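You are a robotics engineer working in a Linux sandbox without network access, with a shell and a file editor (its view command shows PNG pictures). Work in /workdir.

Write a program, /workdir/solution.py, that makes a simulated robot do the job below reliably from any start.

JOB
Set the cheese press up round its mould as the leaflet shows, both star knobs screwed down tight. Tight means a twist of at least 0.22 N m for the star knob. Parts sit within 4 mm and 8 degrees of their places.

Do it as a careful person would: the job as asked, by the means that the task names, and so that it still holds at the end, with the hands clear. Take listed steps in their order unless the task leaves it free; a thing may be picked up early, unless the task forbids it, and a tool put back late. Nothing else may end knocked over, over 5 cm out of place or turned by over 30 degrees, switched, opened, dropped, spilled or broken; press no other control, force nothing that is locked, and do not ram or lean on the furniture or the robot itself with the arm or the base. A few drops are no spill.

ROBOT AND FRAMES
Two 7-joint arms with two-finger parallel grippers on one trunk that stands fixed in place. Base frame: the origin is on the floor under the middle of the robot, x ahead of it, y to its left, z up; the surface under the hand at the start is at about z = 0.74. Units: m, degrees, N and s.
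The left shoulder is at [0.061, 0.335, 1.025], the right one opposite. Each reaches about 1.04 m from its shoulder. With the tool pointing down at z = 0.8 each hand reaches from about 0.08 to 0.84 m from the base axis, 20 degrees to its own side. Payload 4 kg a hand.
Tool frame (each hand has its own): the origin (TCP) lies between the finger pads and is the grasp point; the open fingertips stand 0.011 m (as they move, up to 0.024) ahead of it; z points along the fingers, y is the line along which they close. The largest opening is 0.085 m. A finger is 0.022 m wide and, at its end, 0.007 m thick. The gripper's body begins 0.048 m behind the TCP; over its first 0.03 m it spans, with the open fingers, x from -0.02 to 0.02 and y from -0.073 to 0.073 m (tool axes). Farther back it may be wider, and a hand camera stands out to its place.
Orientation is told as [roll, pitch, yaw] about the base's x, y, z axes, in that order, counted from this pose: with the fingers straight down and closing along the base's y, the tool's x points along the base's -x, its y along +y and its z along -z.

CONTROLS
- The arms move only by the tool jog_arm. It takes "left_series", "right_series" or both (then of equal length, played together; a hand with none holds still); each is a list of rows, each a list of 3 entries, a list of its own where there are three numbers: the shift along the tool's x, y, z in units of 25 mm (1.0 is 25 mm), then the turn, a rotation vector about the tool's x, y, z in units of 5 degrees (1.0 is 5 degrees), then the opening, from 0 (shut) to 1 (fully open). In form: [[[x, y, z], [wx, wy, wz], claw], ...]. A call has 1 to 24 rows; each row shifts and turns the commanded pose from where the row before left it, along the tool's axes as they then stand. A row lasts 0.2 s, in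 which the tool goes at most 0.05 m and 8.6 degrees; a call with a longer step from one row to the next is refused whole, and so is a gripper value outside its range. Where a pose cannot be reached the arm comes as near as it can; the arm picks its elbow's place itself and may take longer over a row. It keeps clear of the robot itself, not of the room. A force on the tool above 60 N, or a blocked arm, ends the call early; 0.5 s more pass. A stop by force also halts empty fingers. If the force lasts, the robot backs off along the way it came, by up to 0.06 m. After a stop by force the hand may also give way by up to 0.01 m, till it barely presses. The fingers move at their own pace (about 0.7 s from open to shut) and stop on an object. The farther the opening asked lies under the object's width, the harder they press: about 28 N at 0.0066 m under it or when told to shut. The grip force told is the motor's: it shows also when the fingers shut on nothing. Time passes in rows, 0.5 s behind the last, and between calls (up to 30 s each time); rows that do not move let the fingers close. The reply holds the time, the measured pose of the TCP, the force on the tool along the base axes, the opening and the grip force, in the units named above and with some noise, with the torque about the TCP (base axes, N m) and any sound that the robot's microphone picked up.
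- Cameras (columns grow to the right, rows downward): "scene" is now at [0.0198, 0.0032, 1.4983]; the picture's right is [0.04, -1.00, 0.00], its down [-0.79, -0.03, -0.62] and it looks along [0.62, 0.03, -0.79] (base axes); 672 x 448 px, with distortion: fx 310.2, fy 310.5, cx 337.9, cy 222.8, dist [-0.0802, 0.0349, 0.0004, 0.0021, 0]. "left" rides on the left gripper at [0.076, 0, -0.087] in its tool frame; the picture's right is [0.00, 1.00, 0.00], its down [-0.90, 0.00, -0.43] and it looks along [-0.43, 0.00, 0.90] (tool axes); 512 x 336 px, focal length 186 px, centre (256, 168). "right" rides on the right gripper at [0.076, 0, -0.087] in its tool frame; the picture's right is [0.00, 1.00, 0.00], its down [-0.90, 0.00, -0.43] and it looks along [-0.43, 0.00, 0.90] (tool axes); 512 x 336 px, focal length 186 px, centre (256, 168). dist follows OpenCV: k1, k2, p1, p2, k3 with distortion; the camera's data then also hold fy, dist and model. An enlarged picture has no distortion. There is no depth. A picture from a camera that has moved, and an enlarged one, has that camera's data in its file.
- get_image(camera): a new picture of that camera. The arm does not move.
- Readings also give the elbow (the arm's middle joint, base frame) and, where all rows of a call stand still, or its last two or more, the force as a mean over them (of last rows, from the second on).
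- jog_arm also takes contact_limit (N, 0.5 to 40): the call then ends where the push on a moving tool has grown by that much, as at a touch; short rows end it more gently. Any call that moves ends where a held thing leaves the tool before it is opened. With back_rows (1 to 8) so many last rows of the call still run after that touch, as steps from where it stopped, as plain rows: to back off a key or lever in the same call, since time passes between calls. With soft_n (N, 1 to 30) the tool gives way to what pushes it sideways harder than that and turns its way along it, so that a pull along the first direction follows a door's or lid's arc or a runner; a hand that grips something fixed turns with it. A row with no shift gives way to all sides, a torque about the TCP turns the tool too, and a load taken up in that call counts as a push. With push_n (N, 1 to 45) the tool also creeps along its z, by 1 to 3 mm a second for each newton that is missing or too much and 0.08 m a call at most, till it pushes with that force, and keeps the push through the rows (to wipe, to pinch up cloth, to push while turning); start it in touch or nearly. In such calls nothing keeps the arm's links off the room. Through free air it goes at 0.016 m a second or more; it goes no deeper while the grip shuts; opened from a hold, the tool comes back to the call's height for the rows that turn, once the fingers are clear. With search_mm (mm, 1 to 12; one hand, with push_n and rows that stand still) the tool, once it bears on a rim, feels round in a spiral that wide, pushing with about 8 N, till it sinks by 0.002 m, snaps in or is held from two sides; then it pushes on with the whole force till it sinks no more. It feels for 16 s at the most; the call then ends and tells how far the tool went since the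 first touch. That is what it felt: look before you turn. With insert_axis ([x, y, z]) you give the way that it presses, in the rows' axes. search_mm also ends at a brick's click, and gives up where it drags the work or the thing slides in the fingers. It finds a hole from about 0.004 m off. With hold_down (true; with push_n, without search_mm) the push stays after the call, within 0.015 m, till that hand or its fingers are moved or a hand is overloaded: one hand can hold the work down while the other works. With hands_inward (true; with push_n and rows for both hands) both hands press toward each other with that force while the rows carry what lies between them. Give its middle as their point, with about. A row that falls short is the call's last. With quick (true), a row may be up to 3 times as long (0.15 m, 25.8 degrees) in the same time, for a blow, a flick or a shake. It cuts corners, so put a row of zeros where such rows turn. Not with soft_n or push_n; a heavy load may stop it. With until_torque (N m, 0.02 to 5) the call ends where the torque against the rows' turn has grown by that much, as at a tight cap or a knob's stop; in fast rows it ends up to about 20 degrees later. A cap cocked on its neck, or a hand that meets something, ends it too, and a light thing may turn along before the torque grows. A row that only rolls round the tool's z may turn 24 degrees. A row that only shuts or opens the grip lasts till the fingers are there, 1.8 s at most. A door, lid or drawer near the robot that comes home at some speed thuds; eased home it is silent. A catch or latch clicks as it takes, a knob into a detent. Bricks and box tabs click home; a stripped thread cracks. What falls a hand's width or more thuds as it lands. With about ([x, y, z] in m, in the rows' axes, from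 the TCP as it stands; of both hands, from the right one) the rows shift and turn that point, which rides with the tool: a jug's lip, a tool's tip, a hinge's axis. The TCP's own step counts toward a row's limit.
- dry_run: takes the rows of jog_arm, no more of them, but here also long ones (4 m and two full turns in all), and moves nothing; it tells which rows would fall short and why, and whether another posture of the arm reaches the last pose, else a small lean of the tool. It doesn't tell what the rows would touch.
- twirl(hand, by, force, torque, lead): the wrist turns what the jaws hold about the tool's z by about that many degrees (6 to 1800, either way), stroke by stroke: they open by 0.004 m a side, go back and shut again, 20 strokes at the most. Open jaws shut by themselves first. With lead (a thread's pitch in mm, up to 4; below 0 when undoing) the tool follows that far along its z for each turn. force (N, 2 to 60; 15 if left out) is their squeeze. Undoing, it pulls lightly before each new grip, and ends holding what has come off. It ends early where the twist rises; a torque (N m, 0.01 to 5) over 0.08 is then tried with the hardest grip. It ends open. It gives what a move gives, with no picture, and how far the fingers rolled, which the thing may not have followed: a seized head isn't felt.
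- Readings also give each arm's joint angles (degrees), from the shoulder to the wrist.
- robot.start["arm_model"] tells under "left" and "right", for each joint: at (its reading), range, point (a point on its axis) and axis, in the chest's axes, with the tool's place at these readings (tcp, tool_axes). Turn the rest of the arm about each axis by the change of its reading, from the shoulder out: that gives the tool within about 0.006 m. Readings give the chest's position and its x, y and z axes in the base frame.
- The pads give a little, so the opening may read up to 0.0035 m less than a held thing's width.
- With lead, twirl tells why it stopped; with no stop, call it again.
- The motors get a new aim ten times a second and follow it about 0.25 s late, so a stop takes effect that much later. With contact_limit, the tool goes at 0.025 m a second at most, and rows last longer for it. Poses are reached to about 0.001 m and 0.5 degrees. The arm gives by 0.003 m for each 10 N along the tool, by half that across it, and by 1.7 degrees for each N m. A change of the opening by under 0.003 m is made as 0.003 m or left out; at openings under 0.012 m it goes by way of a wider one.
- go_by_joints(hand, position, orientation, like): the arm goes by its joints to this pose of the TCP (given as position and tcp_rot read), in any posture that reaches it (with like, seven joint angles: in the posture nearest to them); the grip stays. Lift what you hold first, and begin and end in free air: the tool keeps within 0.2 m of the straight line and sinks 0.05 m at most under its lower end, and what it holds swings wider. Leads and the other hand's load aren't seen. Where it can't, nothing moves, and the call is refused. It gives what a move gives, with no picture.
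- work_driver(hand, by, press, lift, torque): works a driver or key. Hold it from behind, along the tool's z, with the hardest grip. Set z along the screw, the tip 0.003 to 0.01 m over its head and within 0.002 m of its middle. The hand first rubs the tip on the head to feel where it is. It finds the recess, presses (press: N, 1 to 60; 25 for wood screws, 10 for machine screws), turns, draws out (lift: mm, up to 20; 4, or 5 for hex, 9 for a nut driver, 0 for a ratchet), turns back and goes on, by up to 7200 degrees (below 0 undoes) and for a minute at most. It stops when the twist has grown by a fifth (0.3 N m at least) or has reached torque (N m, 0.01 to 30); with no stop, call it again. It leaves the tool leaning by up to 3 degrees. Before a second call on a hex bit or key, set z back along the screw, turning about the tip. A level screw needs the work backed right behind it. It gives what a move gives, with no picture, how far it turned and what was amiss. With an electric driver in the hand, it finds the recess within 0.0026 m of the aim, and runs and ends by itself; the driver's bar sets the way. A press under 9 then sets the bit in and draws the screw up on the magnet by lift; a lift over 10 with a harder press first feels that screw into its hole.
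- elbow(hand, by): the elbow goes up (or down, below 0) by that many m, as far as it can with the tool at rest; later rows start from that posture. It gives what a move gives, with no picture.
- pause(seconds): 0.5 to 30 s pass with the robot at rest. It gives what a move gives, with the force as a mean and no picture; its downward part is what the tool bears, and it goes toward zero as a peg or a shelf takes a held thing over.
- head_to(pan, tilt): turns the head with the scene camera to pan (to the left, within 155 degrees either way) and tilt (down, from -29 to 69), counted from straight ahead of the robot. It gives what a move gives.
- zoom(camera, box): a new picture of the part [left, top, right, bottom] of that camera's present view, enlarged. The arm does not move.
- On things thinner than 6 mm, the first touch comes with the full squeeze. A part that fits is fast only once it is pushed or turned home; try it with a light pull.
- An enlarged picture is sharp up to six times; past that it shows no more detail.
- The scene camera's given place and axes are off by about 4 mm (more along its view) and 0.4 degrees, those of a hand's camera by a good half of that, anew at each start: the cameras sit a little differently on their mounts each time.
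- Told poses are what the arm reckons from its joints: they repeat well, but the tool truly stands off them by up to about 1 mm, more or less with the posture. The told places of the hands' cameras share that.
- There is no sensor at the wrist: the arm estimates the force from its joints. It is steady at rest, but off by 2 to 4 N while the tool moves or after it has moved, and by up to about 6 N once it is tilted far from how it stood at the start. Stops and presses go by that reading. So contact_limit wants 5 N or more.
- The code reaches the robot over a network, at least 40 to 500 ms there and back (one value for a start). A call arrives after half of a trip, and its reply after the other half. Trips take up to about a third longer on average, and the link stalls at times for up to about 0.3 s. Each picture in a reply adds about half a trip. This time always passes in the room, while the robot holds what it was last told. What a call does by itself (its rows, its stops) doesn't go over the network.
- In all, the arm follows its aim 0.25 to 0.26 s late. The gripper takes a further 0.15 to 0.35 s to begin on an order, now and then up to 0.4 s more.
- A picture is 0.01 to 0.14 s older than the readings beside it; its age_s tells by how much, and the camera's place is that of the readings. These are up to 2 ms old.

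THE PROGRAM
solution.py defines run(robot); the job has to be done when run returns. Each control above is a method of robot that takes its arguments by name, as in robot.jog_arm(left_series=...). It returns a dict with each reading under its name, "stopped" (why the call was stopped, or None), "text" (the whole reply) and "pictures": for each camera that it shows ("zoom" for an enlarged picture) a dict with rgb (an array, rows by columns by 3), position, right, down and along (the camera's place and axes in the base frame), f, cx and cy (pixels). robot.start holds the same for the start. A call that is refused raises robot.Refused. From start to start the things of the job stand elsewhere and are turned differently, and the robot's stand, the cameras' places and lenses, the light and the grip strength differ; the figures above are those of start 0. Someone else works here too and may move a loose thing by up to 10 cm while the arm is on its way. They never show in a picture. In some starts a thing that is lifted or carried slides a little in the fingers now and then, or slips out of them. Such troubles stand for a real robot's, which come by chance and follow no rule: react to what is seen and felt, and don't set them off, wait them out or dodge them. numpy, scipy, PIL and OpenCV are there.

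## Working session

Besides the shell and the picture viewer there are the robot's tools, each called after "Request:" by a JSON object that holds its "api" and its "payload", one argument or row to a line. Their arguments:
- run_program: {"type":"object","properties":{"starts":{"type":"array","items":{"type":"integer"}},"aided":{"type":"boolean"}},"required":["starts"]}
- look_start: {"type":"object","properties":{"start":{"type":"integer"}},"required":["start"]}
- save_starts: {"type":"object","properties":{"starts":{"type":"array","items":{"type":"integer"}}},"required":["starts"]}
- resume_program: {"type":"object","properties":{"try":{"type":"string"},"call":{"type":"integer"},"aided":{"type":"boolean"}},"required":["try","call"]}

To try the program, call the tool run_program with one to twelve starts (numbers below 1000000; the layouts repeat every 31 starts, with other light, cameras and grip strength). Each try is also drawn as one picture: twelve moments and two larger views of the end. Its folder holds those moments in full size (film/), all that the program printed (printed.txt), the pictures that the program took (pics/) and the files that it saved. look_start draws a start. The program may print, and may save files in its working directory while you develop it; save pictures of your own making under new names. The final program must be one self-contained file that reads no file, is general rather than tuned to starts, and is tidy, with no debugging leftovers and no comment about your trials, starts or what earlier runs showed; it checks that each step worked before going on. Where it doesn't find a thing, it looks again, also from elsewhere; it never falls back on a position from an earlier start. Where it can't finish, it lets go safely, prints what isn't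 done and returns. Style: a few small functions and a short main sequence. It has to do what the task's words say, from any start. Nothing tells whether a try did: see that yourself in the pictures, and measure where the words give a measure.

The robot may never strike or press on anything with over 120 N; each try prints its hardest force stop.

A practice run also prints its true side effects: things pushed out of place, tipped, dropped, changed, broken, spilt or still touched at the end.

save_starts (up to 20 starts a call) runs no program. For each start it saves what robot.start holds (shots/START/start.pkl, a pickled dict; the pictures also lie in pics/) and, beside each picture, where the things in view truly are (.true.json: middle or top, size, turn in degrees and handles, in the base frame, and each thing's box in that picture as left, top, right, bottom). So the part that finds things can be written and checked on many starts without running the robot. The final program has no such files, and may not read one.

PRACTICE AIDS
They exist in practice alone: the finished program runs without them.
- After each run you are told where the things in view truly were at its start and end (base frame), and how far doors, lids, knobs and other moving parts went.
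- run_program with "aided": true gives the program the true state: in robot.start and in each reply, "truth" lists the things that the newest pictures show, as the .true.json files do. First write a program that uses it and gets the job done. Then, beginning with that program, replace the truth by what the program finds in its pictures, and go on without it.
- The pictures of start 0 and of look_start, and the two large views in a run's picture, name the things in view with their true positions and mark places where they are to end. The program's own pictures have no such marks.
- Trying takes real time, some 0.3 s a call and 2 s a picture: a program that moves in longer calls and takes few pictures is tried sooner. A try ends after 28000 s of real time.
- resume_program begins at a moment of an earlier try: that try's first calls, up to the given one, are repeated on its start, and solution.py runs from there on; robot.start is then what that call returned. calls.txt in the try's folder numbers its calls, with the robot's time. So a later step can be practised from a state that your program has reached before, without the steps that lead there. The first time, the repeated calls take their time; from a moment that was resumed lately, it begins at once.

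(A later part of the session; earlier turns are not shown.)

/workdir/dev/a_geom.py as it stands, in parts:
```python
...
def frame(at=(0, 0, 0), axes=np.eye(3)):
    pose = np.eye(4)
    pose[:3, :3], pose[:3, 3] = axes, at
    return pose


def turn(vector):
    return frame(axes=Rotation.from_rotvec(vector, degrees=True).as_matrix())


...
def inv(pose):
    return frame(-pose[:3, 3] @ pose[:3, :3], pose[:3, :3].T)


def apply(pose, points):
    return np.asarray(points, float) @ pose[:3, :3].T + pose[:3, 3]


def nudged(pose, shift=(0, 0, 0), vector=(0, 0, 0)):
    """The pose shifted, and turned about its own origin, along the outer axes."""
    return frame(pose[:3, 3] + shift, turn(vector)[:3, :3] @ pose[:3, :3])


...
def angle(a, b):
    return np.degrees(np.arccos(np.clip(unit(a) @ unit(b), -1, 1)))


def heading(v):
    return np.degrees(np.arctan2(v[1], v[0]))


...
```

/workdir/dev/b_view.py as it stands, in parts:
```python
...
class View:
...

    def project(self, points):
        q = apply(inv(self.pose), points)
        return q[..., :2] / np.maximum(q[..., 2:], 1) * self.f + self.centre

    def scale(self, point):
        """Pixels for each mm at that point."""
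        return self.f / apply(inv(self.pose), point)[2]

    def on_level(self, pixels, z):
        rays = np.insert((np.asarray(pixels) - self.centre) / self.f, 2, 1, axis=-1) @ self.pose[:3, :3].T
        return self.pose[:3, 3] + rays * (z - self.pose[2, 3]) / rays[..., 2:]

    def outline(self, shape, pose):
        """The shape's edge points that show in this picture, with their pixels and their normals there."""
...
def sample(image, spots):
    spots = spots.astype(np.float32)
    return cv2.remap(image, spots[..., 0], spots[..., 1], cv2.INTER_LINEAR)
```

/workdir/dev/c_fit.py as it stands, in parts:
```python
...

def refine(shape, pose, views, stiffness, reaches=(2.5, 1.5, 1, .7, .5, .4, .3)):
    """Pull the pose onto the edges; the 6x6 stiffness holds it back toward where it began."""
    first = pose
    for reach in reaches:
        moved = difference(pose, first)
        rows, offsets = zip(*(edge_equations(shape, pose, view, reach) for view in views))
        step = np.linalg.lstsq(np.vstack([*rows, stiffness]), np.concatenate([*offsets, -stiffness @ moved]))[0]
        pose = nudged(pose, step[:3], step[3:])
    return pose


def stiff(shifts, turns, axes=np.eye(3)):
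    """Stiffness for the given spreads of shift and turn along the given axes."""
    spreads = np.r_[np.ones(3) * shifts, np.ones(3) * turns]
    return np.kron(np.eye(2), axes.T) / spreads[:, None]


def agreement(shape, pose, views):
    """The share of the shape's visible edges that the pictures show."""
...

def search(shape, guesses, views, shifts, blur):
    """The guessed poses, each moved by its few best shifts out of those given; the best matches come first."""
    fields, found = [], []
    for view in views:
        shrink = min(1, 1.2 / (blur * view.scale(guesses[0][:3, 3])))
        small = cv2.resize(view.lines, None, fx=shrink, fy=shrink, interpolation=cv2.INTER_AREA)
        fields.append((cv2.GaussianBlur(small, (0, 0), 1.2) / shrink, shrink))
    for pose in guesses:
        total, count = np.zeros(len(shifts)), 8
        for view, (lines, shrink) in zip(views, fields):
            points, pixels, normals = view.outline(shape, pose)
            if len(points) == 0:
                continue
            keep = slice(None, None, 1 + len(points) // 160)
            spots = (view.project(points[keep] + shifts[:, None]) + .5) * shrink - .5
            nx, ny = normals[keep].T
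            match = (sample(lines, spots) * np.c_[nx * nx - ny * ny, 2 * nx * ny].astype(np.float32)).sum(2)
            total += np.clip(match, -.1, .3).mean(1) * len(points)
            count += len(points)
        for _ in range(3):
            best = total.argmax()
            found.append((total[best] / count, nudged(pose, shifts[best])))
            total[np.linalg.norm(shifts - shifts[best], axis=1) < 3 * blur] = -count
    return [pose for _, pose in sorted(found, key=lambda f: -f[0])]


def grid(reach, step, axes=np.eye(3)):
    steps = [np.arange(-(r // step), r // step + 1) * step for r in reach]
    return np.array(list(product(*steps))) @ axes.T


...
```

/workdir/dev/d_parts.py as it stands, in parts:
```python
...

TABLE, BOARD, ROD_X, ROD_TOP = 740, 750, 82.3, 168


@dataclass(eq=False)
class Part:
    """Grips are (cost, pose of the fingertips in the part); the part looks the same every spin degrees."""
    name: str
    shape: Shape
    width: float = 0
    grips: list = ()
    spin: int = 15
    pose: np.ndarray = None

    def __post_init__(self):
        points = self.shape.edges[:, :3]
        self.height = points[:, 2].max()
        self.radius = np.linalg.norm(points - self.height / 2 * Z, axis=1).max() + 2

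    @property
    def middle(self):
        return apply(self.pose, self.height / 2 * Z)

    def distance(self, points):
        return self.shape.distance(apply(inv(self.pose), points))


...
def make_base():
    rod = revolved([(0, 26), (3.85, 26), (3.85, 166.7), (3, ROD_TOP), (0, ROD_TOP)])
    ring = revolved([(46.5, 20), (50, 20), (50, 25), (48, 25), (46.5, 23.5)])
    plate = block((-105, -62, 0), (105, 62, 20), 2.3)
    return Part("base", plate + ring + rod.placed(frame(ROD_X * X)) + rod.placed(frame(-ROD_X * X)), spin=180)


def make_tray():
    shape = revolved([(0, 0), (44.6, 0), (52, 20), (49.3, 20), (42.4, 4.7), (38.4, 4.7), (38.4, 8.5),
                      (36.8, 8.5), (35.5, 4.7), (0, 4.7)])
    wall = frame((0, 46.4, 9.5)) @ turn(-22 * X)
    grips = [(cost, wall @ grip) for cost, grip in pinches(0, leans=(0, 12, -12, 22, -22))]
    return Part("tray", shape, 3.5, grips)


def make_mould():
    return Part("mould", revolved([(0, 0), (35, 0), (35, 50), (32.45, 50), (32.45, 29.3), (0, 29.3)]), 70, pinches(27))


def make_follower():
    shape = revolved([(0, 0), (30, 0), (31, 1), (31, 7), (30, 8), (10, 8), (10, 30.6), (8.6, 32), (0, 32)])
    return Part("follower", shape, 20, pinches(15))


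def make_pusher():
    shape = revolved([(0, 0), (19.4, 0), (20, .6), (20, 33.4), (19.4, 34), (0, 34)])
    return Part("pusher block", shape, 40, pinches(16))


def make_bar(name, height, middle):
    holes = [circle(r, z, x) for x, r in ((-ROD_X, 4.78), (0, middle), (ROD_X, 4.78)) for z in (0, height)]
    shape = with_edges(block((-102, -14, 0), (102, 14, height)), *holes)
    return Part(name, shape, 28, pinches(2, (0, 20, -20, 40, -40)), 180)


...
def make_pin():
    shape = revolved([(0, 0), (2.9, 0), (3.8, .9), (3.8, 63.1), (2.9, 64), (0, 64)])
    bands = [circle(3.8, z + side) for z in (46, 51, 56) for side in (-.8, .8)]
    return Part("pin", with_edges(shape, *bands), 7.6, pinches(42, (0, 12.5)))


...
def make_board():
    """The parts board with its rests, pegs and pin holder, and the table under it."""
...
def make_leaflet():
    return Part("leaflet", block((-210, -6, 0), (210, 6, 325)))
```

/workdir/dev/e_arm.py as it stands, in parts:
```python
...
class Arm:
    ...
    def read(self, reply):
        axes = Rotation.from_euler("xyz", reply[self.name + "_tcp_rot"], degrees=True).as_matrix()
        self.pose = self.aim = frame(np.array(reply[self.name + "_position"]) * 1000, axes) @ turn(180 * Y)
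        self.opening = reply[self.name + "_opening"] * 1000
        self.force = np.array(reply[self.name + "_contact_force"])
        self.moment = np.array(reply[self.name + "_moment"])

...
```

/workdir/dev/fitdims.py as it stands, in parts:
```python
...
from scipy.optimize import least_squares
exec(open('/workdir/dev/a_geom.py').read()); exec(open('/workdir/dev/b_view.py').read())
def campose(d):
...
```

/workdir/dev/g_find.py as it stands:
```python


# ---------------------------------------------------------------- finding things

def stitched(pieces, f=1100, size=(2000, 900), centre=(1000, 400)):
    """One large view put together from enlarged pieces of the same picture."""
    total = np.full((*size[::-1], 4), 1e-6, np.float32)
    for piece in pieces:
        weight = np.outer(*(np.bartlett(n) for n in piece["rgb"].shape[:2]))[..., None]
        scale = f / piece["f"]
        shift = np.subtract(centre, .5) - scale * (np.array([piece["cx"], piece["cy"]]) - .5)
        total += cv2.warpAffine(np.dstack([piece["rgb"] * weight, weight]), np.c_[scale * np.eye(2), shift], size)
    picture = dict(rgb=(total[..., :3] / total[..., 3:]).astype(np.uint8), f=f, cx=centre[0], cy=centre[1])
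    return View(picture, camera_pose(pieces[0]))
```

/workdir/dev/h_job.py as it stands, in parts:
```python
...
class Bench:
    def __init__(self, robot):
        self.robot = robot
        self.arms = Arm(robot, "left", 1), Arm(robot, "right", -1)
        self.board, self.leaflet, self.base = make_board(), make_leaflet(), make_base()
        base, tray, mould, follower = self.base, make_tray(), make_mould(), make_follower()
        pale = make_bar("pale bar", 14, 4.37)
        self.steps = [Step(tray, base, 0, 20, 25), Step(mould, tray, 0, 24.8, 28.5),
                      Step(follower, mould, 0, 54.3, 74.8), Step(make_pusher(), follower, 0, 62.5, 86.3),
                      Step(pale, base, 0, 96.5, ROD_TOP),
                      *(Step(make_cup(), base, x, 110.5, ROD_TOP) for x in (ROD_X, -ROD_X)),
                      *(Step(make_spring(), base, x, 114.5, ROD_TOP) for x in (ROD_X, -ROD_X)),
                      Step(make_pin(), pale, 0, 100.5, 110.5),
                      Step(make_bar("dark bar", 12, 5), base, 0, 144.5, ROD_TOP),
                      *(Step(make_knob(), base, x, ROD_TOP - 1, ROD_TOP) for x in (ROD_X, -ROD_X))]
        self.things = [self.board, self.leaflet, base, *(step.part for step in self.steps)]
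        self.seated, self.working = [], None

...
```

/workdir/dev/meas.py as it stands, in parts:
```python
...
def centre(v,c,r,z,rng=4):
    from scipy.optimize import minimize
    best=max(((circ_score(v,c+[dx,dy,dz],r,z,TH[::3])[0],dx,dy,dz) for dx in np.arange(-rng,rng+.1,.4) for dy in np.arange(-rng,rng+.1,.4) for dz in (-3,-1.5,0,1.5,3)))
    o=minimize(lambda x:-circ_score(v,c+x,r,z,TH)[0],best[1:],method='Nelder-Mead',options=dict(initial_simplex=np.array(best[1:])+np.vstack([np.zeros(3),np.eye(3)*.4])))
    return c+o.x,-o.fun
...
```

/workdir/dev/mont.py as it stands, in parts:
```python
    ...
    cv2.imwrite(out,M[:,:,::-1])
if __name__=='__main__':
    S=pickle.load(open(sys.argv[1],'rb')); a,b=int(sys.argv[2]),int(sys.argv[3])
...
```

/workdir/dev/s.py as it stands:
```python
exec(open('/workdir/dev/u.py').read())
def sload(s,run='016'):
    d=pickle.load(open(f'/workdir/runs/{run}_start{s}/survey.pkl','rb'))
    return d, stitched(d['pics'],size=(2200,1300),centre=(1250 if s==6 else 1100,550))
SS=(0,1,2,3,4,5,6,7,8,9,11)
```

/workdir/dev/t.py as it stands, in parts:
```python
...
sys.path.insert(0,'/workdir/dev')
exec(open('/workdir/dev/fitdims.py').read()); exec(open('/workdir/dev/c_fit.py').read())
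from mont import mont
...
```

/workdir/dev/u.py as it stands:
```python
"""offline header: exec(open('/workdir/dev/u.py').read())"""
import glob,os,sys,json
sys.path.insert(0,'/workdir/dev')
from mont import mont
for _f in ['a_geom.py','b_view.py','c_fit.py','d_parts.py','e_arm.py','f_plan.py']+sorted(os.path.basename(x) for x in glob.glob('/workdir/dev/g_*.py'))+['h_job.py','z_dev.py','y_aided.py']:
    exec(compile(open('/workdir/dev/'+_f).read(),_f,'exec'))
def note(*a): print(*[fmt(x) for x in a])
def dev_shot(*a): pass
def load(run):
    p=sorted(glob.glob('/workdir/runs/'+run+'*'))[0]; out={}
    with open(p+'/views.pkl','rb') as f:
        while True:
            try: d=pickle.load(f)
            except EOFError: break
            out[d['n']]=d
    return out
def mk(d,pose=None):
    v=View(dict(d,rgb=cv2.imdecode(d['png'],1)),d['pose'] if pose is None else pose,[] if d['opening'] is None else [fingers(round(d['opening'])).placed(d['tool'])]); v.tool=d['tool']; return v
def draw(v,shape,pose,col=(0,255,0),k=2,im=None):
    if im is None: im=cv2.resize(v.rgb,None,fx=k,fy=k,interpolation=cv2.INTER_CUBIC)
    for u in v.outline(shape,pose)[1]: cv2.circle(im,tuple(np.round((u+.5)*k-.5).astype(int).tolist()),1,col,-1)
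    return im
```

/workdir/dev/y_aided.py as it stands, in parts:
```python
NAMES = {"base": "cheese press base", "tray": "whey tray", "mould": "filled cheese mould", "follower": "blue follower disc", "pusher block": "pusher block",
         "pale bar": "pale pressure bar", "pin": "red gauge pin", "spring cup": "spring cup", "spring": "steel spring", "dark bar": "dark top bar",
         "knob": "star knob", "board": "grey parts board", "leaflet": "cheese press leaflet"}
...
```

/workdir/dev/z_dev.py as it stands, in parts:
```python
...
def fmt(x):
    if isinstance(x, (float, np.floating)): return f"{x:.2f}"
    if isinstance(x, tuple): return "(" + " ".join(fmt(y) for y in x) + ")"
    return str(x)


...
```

View /tmp/m2.png

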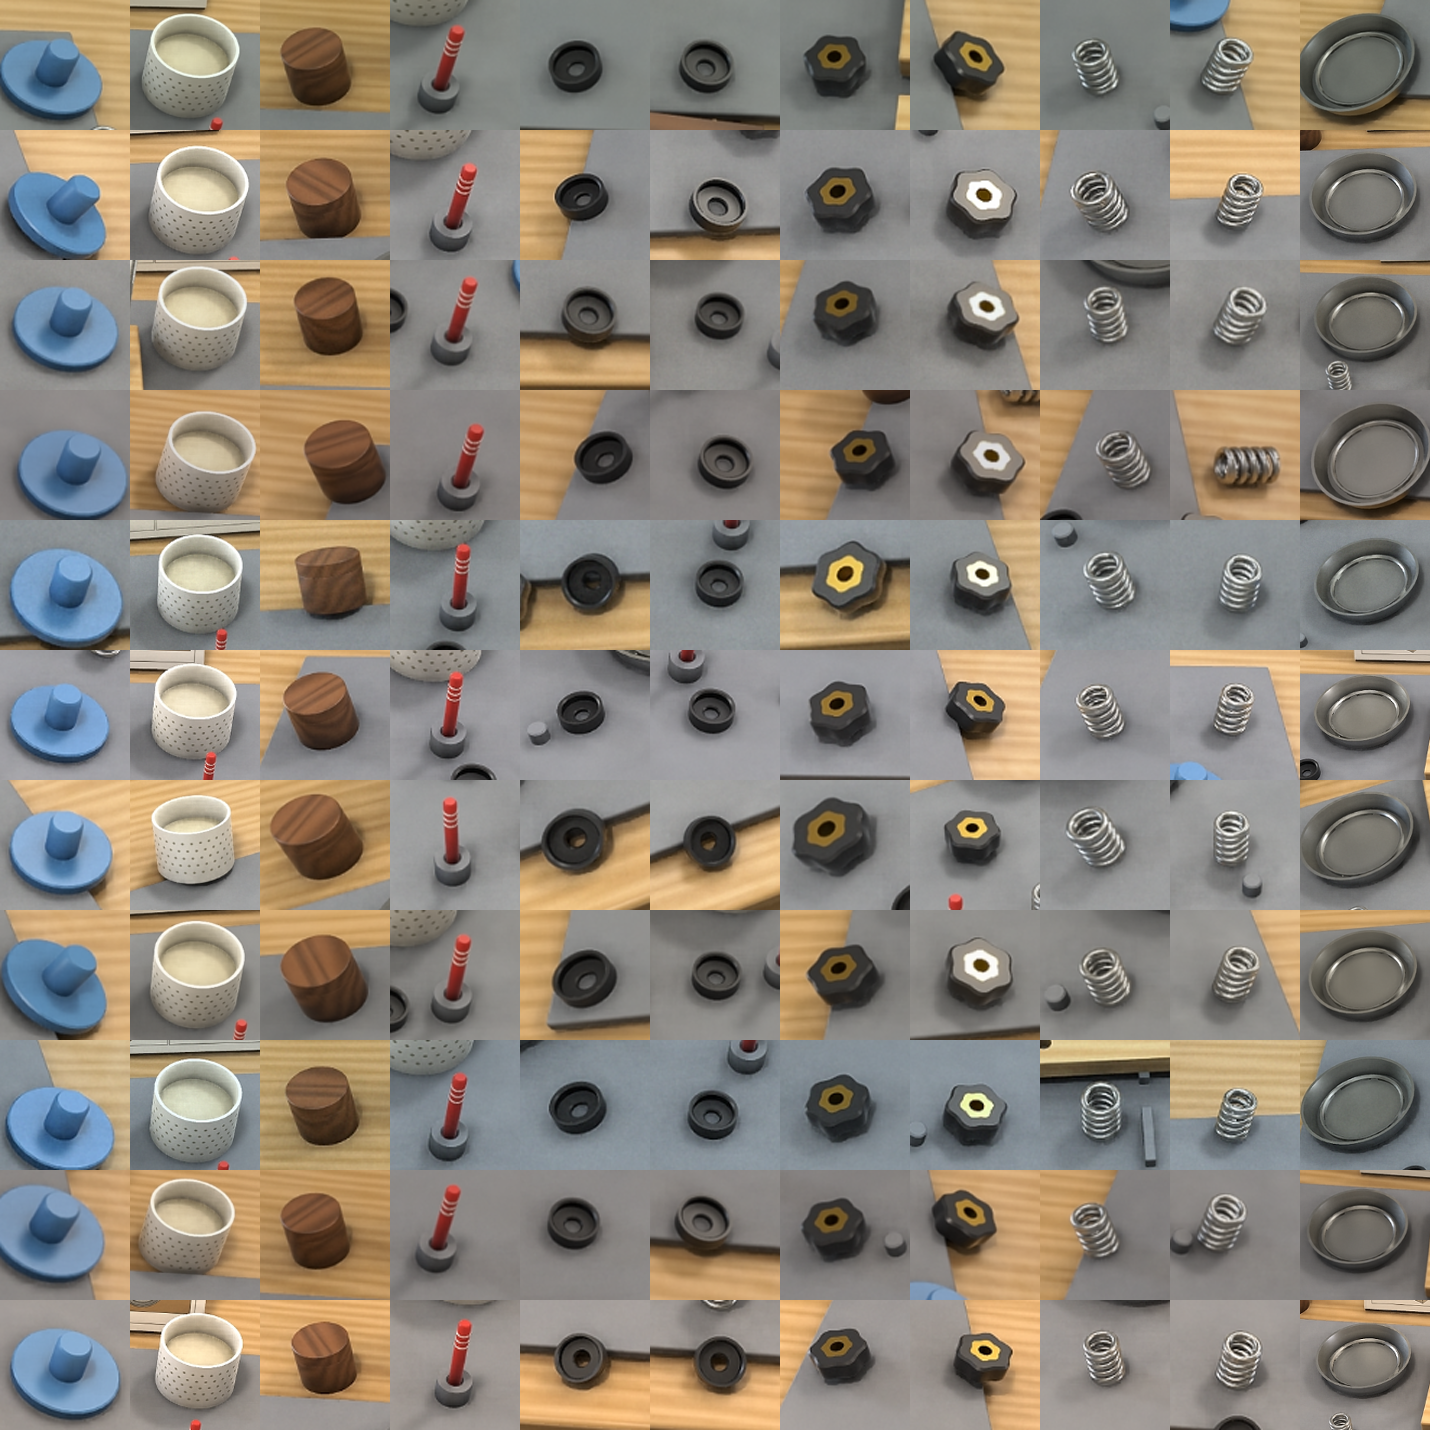

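```bash
cd /workdir; cat > /tmp/t2.py <<'EOF'
exec(open('/workdir/dev/s.py').read())
from collections import defaultdict
S=defaultdict(list)
for s in SS:
    d,v=sload(s)
    L=np.log(v.rgb.astype(np.float32)+8)
    b=[t for t in d['truth'] if t['name']=='grey parts board'][0]
    pts=np.array(b['centre'])*1000*(1,1,0)+(0,0,750)+grid((120,350,0),20)
    u=v.project(pts); ref=np.median(sample(L,u[None])[0],axis=0)
    L=L-ref
    g=L[...,1]
    F=np.dstack([L[...,0]-g,L[...,2]-g,g,np.abs(g-cv2.GaussianBlur(g,(0,0),2))])
    B={sg:cv2.GaussianBlur(F,(0,0),sg) for sg in (2,6)}
    for t in d['truth']:
        c=np.array(t['centre'])*1000
        if 'base' in t['name']: c[2]=770
        u=v.project(c)
        S[t['name']].append(sample(B[2 if 'pin' in t['name'] else 6],u[None,None])[0,0])
    S['table'].append(sample(B[6],v.project(np.array(b['centre'])*1000+(0,470,-12))[None,None])[0,0])
    lf=[t for t in d['truth'] if 'leaflet' in t['name']]
    if lf: print(s,np.array(lf[0]['centre'])-b['centre'],lf[0]['size'],lf[0]['yaw'],b['yaw'])
for k,x in S.items():
    x=np.array(x); print(f'{k:25s}',x.mean(0),x.std(0),x.min(0),x.max(0))
EOF
python3 /tmp/t2.py
```

```text
0 [ 0.28 -0.    0.12] [0.42, 0.193, 0.265] -89.0 -90.0
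1 [ 0.28 -0.02  0.12] [0.42, 0.193, 0.265] -88.0 -90.0
3 [0.3  0.02 0.12] [0.42, 0.193, 0.265] -90.0 -89.0
8 [ 0.28 -0.07  0.12] [0.42, 0.193, 0.265] -89.0 -88.0
9 [ 0.27 -0.    0.12] [0.42, 0.193, 0.265] -90.0 -89.0
cheese press base         [ 0.19 -0.35  0.24  0.02] [0.01 0.02 0.01 0.  ] [ 0.18 -0.38  0.22  0.01] [ 0.21 -0.32  0.25  0.02]
whey tray                 [ 0.01 -0.02 -0.17  0.01] [0.01 0.02 0.05 0.  ] [-0.   -0.07 -0.25  0.  ] [ 0.03  0.01 -0.06  0.01]
filled cheese mould       [ 0.04 -0.09  0.33  0.03] [0.01 0.03 0.08 0.02] [ 0.03 -0.13  0.19  0.01] [ 0.05 -0.06  0.41  0.06]
blue follower disc        [-0.37  0.32 -0.3   0.04] [0.05 0.04 0.14 0.01] [-0.43  0.25 -0.5   0.02] [-0.26  0.37 -0.03  0.05]
pusher block              [ 0.37 -0.34 -0.78  0.06] [0.02 0.05 0.15 0.01] [ 0.34 -0.4  -1.    0.04] [ 0.4  -0.27 -0.52  0.08]
pale pressure bar         [ 0.19 -0.34 -0.04  0.14] [0.01 0.02 0.05 0.03] [ 0.17 -0.38 -0.12  0.08] [ 0.22 -0.31  0.08  0.19]
red gauge pin             [ 0.64 -0.02 -0.75  0.16] [0.36 0.03 0.39 0.07] [ 0.01 -0.08 -1.19  0.03] [ 1.04  0.03 -0.09  0.31]
spring cup                [ 0.03 -0.01 -0.94  0.17] [0.03 0.05 0.19 0.05] [-0.   -0.14 -1.29  0.1 ] [ 0.11  0.05 -0.56  0.33]
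steel spring              [ 0.02 -0.01 -0.21  0.23] [0.02 0.03 0.07 0.04] [ 0.01 -0.09 -0.34  0.12] [ 0.07  0.02 -0.07  0.33]
dark top bar              [ 0.29 -0.22 -0.65  0.14] [0.03 0.04 0.11 0.03] [ 0.24 -0.28 -0.94  0.08] [ 0.33 -0.16 -0.52  0.2 ]
star knob                 [ 0.08 -0.18 -0.65  0.16] [0.05 0.13 0.35 0.06] [ 0.02 -0.47 -1.08  0.07] [ 0.17 -0.    0.05  0.34]
grey parts board          [ 0.19 -0.29 -0.23  0.11] [0.09 0.14 0.13 0.05] [-0.   -0.4  -0.51  0.  ] [0.26 0.02 0.01 0.2 ]
cheese press leaflet      [ 0.04 -0.03 -0.83  0.2 ] [0.01 0.04 1.02 0.08] [ 0.03 -0.07 -2.06  0.08] [0.06 0.04 0.23 0.27]
table                     [ 0.2  -0.34  0.18  0.02] [0.01 0.02 0.02 0.  ] [ 0.19 -0.37  0.15  0.01] [ 0.21 -0.31  0.21  0.02]
```

```bash
cd /workdir; python3 - <<'EOF'
p='/workdir/dev/c_fit.py'
s=open(p).read()
a=s.index('def search(')
s=s[:a]+'''def matches(shape, guesses, views, shifts, blur):
    """How well the shape meets the pictures' edges, for each guessed pose moved by each shift."""
    totals, counts = np.zeros((len(guesses), len(shifts))), np.full((len(guesses), 1), 8)
    for view in views:
        shrink = min(1, 1.2 / (blur * view.scale(guesses[0][:3, 3])))
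        lines = cv2.resize(view.lines, None, fx=shrink, fy=shrink, interpolation=cv2.INTER_AREA)
        lines = cv2.GaussianBlur(lines, (0, 0), 1.2) / shrink
        for i, pose in enumerate(guesses):
            points, _, normals = view.outline(shape, pose)
            if len(points):
                some = slice(None, None, 1 + len(points) // 140)
                spots = (view.project(points[some], shifts) + .5) * shrink - .5
                nx, ny = normals[some].T.astype(np.float32)
                found = sample(lines, spots)
                match = found[..., 0] * (nx * nx - ny * ny) + found[..., 1] * (2 * nx * ny)
                totals[i] += np.clip(match, -.1, .3).mean(1) * len(points)
                counts[i] += len(points)
    return totals / counts


def peaks(values, places, apart, count):
    """The indices of the highest values whose places lie so far apart."""
    values = values.copy()
    for _ in range(count):
        best = values.argmax()
        if values[best] > -np.inf:
            yield best
        values[np.linalg.norm(places - places[best], axis=1) < apart] = -np.inf


def grid(reach, step, axes=np.eye(3)):
    steps = [np.arange(-(r // step), r // step + 1) * step for r in reach]
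    return np.stack(np.meshgrid(*steps), -1).reshape(-1, 3) @ axes.T


def locate(shape, guesses, views, shifts, stiffness, blur=1.2, tries=6):
    """The pose near one of the guesses that suits the pictures best, and its agreement."""
    found = [(values[i], nudged(pose, shifts[i]))
             for pose, values in zip(guesses, matches(shape, guesses, views, shifts, blur))
             for i in peaks(values, shifts, 3 * blur, 3)]
    reaches = np.geomspace(2 * max(blur, 1.2), .3, 7)
    poses = [refine(shape, pose, views, stiffness, reaches) for _, pose in sorted(found, key=lambda f: -f[0])[:tries]]
    best = refine(shape, max(poses, key=lambda pose: agreement(shape, pose, views)), views, stiffness, reaches[2:])
    return best, agreement(shape, best, views)
'''
s=s.replace("def refine(shape, pose, views, stiffness, reaches=(2.5, 1.5, 1, .7, .5, .4, .3)):","def refine(shape, pose, views, stiffness, reaches):")
open(p,'w').write(s)
p='/workdir/dev/b_view.py'
s=open(p).read()
s=s.replace('''    def project(self, points):
        q = apply(inv(self.pose), points)
        return q[..., :2] / np.maximum(q[..., 2:], 1) * self.f + self.centre
''','''    def project(self, points, shifts=None):
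        """The points' pixels; with shifts, a row of them for each shift."""
        q = np.moveaxis(apply(inv(self.pose), points), -1, 0)
        if shifts is not None:
            q = q[:, None].astype(np.float32) + (shifts @ self.pose[:3, :3]).T[..., None].astype(np.float32)
        depth = np.maximum(q[2], 1) / self.f
        return np.stack([q[0] / depth + float(self.centre[0]), q[1] / depth + float(self.centre[1])], -1)
''')
s=s.replace('''    spots = spots.astype(np.float32)
    return cv2.remap(image, spots[..., 0], spots[..., 1], cv2.INTER_LINEAR)''','''    """The image's values at rows of pixels."""
    return np.concatenate([cv2.remap(image, some.astype(np.float32), None, cv2.INTER_LINEAR)
                           for some in np.split(spots, range(30000, len(spots), 30000))])''')
open(p,'w').write(s)

p='/workdir/dev/d_parts.py'
s=open(p).read()
s=s.replace('''    """Grips are (cost, pose of the fingertips in the part); the part looks the same every spin degrees."""
    name: str
    shape: Shape
''','''    """Grips are (cost, pose of the fingertips in the part); the part fits the same every spin degrees."""
    name: str
    shape: Shape
''')
s=s.replace('''TABLE, BOARD, ROD_X, ROD_TOP = 740, 750, 82.3, 168
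''','''TABLE, BOARD, ROD_X, ROD_TOP = 740, 750, 82.3, 168

# Redness, blueness, brightness and busyness against the board's grey, in the order of finding.
TONES = {"base": (.19, -.35, .2, .02), "mould": (.04, -.09, .33, .03), "follower": (-.37, .32, -.3, .04),
         "tray": (.01, -.02, -.17, .01), "dark bar": (.29, -.22, -.6, .12), "pale bar": (.19, -.34, 0, .12),
         "pusher block": (.37, -.34, -.78, .06), "pin": (.8, -.02, -.9, .18), "knob": (.08, -.18, -.6, .17),
         "spring cup": (.03, -.02, -.94, .18), "spring": (.03, -.03, -.22, .23)}
''')
open(p,'w').write(s)
EOF
cat >> dev/g_find.py <<'EOF'


def tones(view, board):
    logs = np.log(view.rgb.astype(np.float32) + 8)
    greys = sample(logs, view.project(apply(board.pose, grid((370, 130, 0), 10) + 10 * Z))[:, None])[:, 0]
    r, g, b = np.moveaxis(logs - np.median(greys[greys.min(1) > 2.5], axis=0), 2, 0)
    return np.dstack([r - g, b - g, g, np.abs(g - cv2.GaussianBlur(g, (0, 0), 2))])


def attitudes(part, pose, tilts):
    """The part turned about its middle in the ways that it may lean or lie, tilts being (angle, step of heading)."""
    spins = {"knob": (0, 20, 40), "spring": (0, 120, 240)}.get(part.name, (0,))
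    upright = frame(apply(pose, part.height / 2 * Z)) @ turn(heading(pose[:3, 0]) * Z)
    return [upright @ turn(way * Z) @ turn(tilt * X) @ turn((spin - way) * Z) @ frame(-part.height / 2 * Z)
            for tilt, step in tilts for way in range(0, 360, max(step, 180 * (part.spin == 180))) for spin in spins]


def set_down(part, pose, view, board):
    """The pose moved along the line of sight until the part is down on the board or the table."""
    middle, eye = apply(pose, part.height / 2 * Z), view.pose[:3, 3]
    level = BOARD if board.distance(np.r_[middle[:2], BOARD - 1]) < 0 else TABLE
    drop = level - apply(pose, part.shape.edges[:, :3])[:, 2].min()
    return nudged(pose, (middle - eye) * drop / (middle - eye)[2])


def sightings(part, view, colours, board, known):
    """The places in this view where the part may be, as (score, pose), the best first."""
    step = max(2, part.radius / 20)
    places = apply(board.pose, grid((640, 300, 0), step) + (10 + min(part.height / 2, 20)) * Z)
    spots = view.project(places)[:, None]
    spread = min(part.width or 28, 28) / 4 * view.scale(board.middle)
    seen = sample(cv2.GaussianBlur(colours, (0, 0), spread), spots)[:, 0]
    likeness = np.exp(-(((seen - TONES[part.name]) / (.2, .25, .65, .13)) ** 2).sum(1))
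    free = np.ones(view.rgb.shape[:2], np.uint8)
    for other in known:
        hull = cv2.convexHull(view.project(apply(other.pose, other.shape.edges[:, :3])).astype(np.int32))
        cv2.fillConvexPoly(free, hull, 0)
    keep = (likeness > .12) & (sample(free, spots)[:, 0] > 0)
    if not keep.any():
        return []
    places, likeness = places[keep], likeness[keep]
    anchor = nudged(board.pose, places[likeness.argmax()] * (1, 1, 0) - board.pose[:3, 3] * (1, 1, 0) + 10 * Z)
    anchor = frame(view.on_level(np.array(view.rgb.shape[1::-1]) / 2, BOARD), board.pose[:3, :3])
    shifts = (places - anchor[:3, 3]) * (1, 1, 0)
    guesses = [anchor @ turn(yaw * Z) for yaw in (range(-90, 90, 5) if part.spin == 180 else (0, 20, 40))]
    values = matches(part.shape, guesses, [view], shifts, step * .8)
    found = []
    for i in peaks(values.max(0) + .12 * likeness, shifts, min(part.radius, 30), 4):
        poses = attitudes(part, nudged(guesses[values[:, i].argmax()], shifts[i]), ((0, 360), (28, 90), (90, 30)))
        poses = [set_down(part, pose, view, board) for pose in poses]
        pose, score = locate(part.shape, poses, [view], grid((10, 10, 0), 1.5), stiff((9, 9, 2), 10), 1.5, 3)
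        found.append((score + .3 * likeness[i], pose, score, likeness[i], values[:, i].max()))
    return sorted(found, key=lambda f: -f[0])


def find_scenery(view, board, leaflet):
    guesses = [frame((610, 0, TABLE)) @ turn(yaw * Z) for yaw in range(84, 97)]
    board.pose, score = locate(board.shape, guesses, [view], grid((150, 200, 0), 4), stiff((20, 20, .1), (.01, .01, 2)), 4, 3)
    guesses = [board.pose @ frame((0, -185, 0)) @ turn(yaw * Z) @ turn(20 * X) for yaw in range(-6, 7, 2)]
    leaflet.pose, s2 = locate(leaflet.shape, guesses, [view], grid((50, 120, 0), 4), stiff((20, 20, .1), (1, 1, 2)), 4, 3)
    return score, s2
EOF
cat > /tmp/t3.py <<'EOF'
exec(open('/workdir/dev/s.py').read())
from multiprocessing import Pool
cv2.setNumThreads(1)
def one(s):
    out=[]; P=lambda *a: out.append(' '.join(fmt(x) for x in a))
    d,v=sload(s); t0=time.process_time()
    board,leaf=make_board(),make_leaflet()
    sc=find_scenery(v,board,leaf)
    tb=[t for t in d['truth'] if t['name']=='grey parts board'][0]
    off=board.pose[:2,3]-np.array(tb['centre'][:2])*1000
    P('==',s,sc,off,heading(board.pose[:3,0]),tb['yaw'],'leaf',apply(inv(board.pose),leaf.pose[:3,3]),time.process_time()-t0)
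    col=tones(v,board); known=[leaf]
    parts=[make_base(),make_tray(),make_mould(),make_follower(),make_pusher(),make_bar('pale bar',14,4.37),make_bar('dark bar',12,5),make_pin()]+[m() for m in (make_cup,make_spring,make_knob) for _ in range(2)]
    parts.sort(key=lambda p:list(TONES).index(p.name))
    im=draw(v,board.shape,board.pose,k=1); draw(v,leaf.shape,leaf.pose,k=1,im=im)
    for p in parts:
        t0=time.process_time()
        F=sightings(p,v,col,board,known)
        if not F: P('  NONE',p.name); continue
        p.pose=F[0][1]
        if p.name!='base': known.append(p)
        draw(v,p.shape,p.pose,k=1,im=im)
        C=np.array([t['centre'] for t in d['truth'] if t['name']==NAMES[p.name]])*1000
        def err(pose):
            e=apply(pose,p.height/2*Z)-C-np.r_[off,0]; return e[np.linalg.norm(e,axis=1).argmin()]
        e=err(p.pose); wrong=[f for f in F[1:] if np.linalg.norm(err(f[1]))>25]
        P('  BAD' if np.linalg.norm(e)>20 else '     ',f'{p.name:12s}',e,'tilt',angle(p.pose[:3,2],Z),F[0][2:],'| false',wrong[0][2:] if wrong else '','margin',F[0][0]-wrong[0][0] if wrong else 9.,'t',time.process_time()-t0)
    cv2.imwrite(f'/tmp/sv{s}.png',im[:,:,::-1])
    return '\n'.join(out)
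if __name__=='__main__':
    with Pool(4) as pool:
        for o in pool.map(one,[int(a) for a in sys.argv[1:]] or SS): print(o)
EOF
nproc; OMP_NUM_THREADS=1 OPENBLAS_NUM_THREADS=1 python3 /tmp/t3.py 0 3 6 4
```

```text
2
== 0 (0.39 0.21) [-0.32  5.94] 90.10 -90.00 leaf [  -4.84 -200.85    0.  ] 1.90
      base         [ 1.99 -0.47 -2.06] tilt 0.16 (0.57 0.99 0.24) | false (0.25 0.95 0.12) margin 0.33 t 4.08
      mould        [-0.65  0.05 -0.35] tilt 1.21 (0.63 0.99 0.27) | false (0.47 0.83 0.12) margin 0.21 t 2.43
      follower     [-1.79  1.43  1.77] tilt 0.26 (0.64 0.94 0.22) | false (0.26 0.89 0.03) margin 0.39 t 0.72
      tray         [ 0.4   1.25 -2.  ] tilt 0.80 (0.56 0.99 0.29) | false (0.20 0.89 0.13) margin 0.39 t 1.21
  BAD dark bar     [-20.69 -77.03  -0.26] tilt 27.33 (0.40 0.99 0.15) | false (0.35 0.90 0.15) margin 0.08 t 1.37
      pale bar     [ 5.39 -0.36 -0.95] tilt 92.57 (0.35 0.97 0.18) | false (0.28 0.89 0.17) margin 0.09 t 2.28
      pusher block [ 0.76  1.11 -1.03] tilt 1.41 (0.80 1.00 0.23) | false (0.48 0.64 0.06) margin 0.42 t 0.64
      pin          [ 3.12 -1.4  -0.64] tilt 1.78 (0.49 0.55 0.13) | false (0.40 0.66 0.05) margin 0.06 t 0.26
      knob         [ 1.64 -0.54 -1.67] tilt 11.38 (0.56 0.89 0.16) | false (0.21 0.47 0.14) margin 0.47 t 1.65
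      knob         [ 0.04 -0.31  0.47] tilt 1.07 (0.60 0.75 0.21) | false (0.19 0.84 0.07) margin 0.38 t 1.66
      spring cup   [ 0.69 -0.01 -1.12] tilt 3.00 (0.56 0.92 0.24) | false (0.38 0.29 0.15) margin 0.37 t 0.93
      spring cup   [-0.28 -0.41 -0.39] tilt 5.27 (0.41 0.88 0.23) | false (0.25 0.88 0.07) margin 0.15 t 0.93
      spring       [-1.31  0.08 -3.5 ] tilt 1.62 (0.47 0.96 0.20) | false  margin 9.00 t 0.95
      spring       [ 5.22 -2.61 -3.2 ] tilt 0.32 (0.47 0.94 0.18) | false  margin 9.00 t 0.96
== 3 (0.26 0.19) [-2.   -3.55] 90.38 -89.00 leaf [  12.85 -212.29    0.  ] 1.80
      base         [ 4.47 -2.71 -8.37] tilt 0.34 (0.56 0.99 0.22) | false (0.24 0.98 0.12) margin 0.32 t 3.93
      mould        [-4.12 -3.31  1.46] tilt 2.55 (0.63 0.99 0.26) | false (0.43 0.64 0.21) margin 0.30 t 2.54
      follower     [-1.95 -1.93 -1.1 ] tilt 0.79 (0.61 0.98 0.25) | false (0.21 0.83 0.03) margin 0.44 t 0.73
      tray         [ 3.79 -2.53 -6.07] tilt 1.19 (0.54 0.96 0.29) | false (0.17 0.98 0.10) margin 0.36 t 1.04
      dark bar     [ 1.62 -1.07 -5.12] tilt 0.47 (0.81 0.98 0.16) | false (0.25 0.96 0.14) margin 0.57 t 1.26
      pale bar     [ 3.94 -1.88 -7.96] tilt 1.10 (0.77 0.99 0.17) | false (0.32 0.96 0.19) margin 0.46 t 2.12
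      pusher block [ 2.6  -6.17 -4.8 ] tilt 1.52 (0.73 0.97 0.21) | false (0.31 0.14 0.12) margin 0.67 t 0.61
      pin          [ 5.02 -3.31 -0.32] tilt 1.92 (0.44 0.64 0.11) | false (0.30 0.72 0.01) margin 0.11 t 0.26
      knob         [-0.23 -8.55  0.41] tilt 1.95 (0.55 0.77 0.20) | false (0.35 0.77 0.11) margin 0.19 t 1.57
      knob         [-3.12 -0.76  0.5 ] tilt 1.19 (0.56 0.55 0.20) | false (0.35 0.77 0.11) margin 0.14 t 1.43
      spring cup   [ 2.72 -5.68 -1.  ] tilt 4.19 (0.53 0.93 0.24) | false (0.27 0.95 0.06) margin 0.25 t 0.75
      spring cup   [-0.58 -0.93 -1.69] tilt 1.28 (0.46 0.84 0.24) | false (0.40 0.94 0.05) margin 0.03 t 0.79
      spring       [ 1.28 -4.68 -3.85] tilt 2.99 (0.44 0.95 0.18) | false (0.30 0.37 0.13) margin 0.31 t 0.96
      spring       [-1.82 -2.96 -2.46] tilt 90.60 (0.45 0.85 0.07) | false (0.30 0.37 0.13) margin 0.29 t 0.99
== 6 (0.33 0.23) [5.76 2.64] 89.86 -90.00 leaf [  -7.28 -209.82   -0.  ] 1.80
      base         [ 0.57 -0.63  2.  ] tilt 0.55 (0.52 0.99 0.19) | false (0.13 0.98 0.12) margin 0.40 t 3.77
      mould        [ 0.36 -2.52  3.07] tilt 89.71 (0.47 0.95 0.20) | false (0.29 0.34 0.17) margin 0.37 t 2.61
      follower     [-1.79 -2.06  2.35] tilt 0.16 (0.65 0.99 0.23) | false (0.28 0.82 0.04) margin 0.42 t 0.60
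      tray         [-0.35  0.22  3.54] tilt 0.44 (0.48 0.97 0.29) | false (0.19 0.90 0.12) margin 0.32 t 1.24
      dark bar     [ 4.77 -0.63  6.49] tilt 26.66 (0.28 0.91 0.16) | false (0.24 0.95 0.15) margin 0.03 t 1.35
      pale bar     [-5.86  0.25  0.63] tilt 95.79 (0.31 0.99 0.17) | false (0.34 0.87 0.18) margin 0.00 t 2.20
      pusher block [2.64 0.77 1.67] tilt 0.76 (0.78 0.99 0.23) | false (0.34 0.68 0.08) margin 0.53 t 0.60
      pin          [ 3.53 -3.01 -0.59] tilt 2.96 (0.51 0.64 0.13) | false (0.39 0.67 0.04) margin 0.12 t 0.27
      knob         [ 2.08 -3.07  0.67] tilt 1.66 (0.54 0.95 0.20) | false (0.19 0.85 0.11) margin 0.38 t 1.73
      knob         [1.42 1.87 0.57] tilt 0.76 (0.58 0.35 0.21) | false (0.19 0.85 0.11) margin 0.24 t 1.87
      spring cup   [ 1.59  2.73 -0.44] tilt 32.65 (0.42 0.66 0.22) | false (0.28 0.82 0.12) margin 0.09 t 1.05
      spring cup   [ 0.27 -1.76 -2.02] tilt 32.19 (0.42 0.61 0.20) | false (0.28 0.82 0.12) margin 0.08 t 0.96
      spring       [ 5.87 -4.41 -3.83] tilt 2.59 (0.52 0.95 0.20) | false  margin 9.00 t 0.96
      spring       [ 3.53  2.47 -3.58] tilt 1.46 (0.49 0.98 0.20) | false (0.29 0.40 0.12) margin 0.37 t 0.93
== 4 (0.33 0.17) [  -0.45 -226.91] 89.25 -90.00 leaf [  63.49 -186.97   -0.  ] 1.89
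  BAD base         [  4.46 223.73  -0.77] tilt 0.40 (0.54 0.86 0.22) | false (0.15 0.81 0.13) margin 0.40 t 3.50
  BAD mould        [  2.2  224.11   0.52] tilt 0.24 (0.60 0.87 0.28) | false (0.31 0.77 0.11) margin 0.32 t 2.69
  BAD follower     [  2.7  223.96  -2.84] tilt 0.37 (0.58 0.84 0.24) | false (0.23 0.84 0.04) margin 0.34 t 0.73
  BAD tray         [ 15.82 229.49 -11.32] tilt 0.88 (0.39 0.83 0.28) | false (0.38 0.16 0.18) margin 0.22 t 1.75
  BAD dark bar     [  7.5  225.19  -6.5 ] tilt 2.54 (0.74 0.86 0.17) | false (0.29 0.77 0.18) margin 0.48 t 1.62
  BAD pale bar     [  8.43 225.45  -6.79] tilt 3.26 (0.74 0.83 0.18) | false (0.25 0.83 0.18) margin 0.50 t 1.66
  BAD pusher block [  9.41 226.31  -3.72] tilt 89.67 (0.51 0.71 0.15) | false (0.27 0.15 0.10) margin 0.41 t 0.58
  BAD pin          [  4.37 223.72  -0.58] tilt 3.12 (0.49 0.45 0.13) | false (0.27 0.83 -0.01) margin 0.11 t 0.28
  BAD knob         [  5.18 225.87  -1.11] tilt 13.16 (0.56 0.83 0.16) | false (0.56 0.52 0.20) margin 0.10 t 1.69
  BAD knob         [  1.47 224.48   0.65] tilt 1.27 (0.56 0.52 0.20) | false (0.33 0.27 0.14) margin 0.30 t 1.90
  BAD spring cup   [ 110.96 -148.43    0.82] tilt 0.67 (0.51 0.71 0.23) | false (0.41 0.58 0.21) margin 0.14 t 1.13
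  BAD spring cup   [  5.51 226.48  -2.42] tilt 33.46 (0.41 0.58 0.21) | false (0.26 0.59 0.12) margin 0.15 t 1.05
  BAD spring       [ 13.49 230.82 -13.47] tilt 1.10 (0.47 0.76 0.19) | false (0.46 0.73 0.22) margin 0.02 t 0.97
  BAD spring       [  5.78 222.7   -3.59] tilt 2.53 (0.46 0.73 0.22) | false (0.37 0.54 0.10) margin 0.14 t 0.94
```

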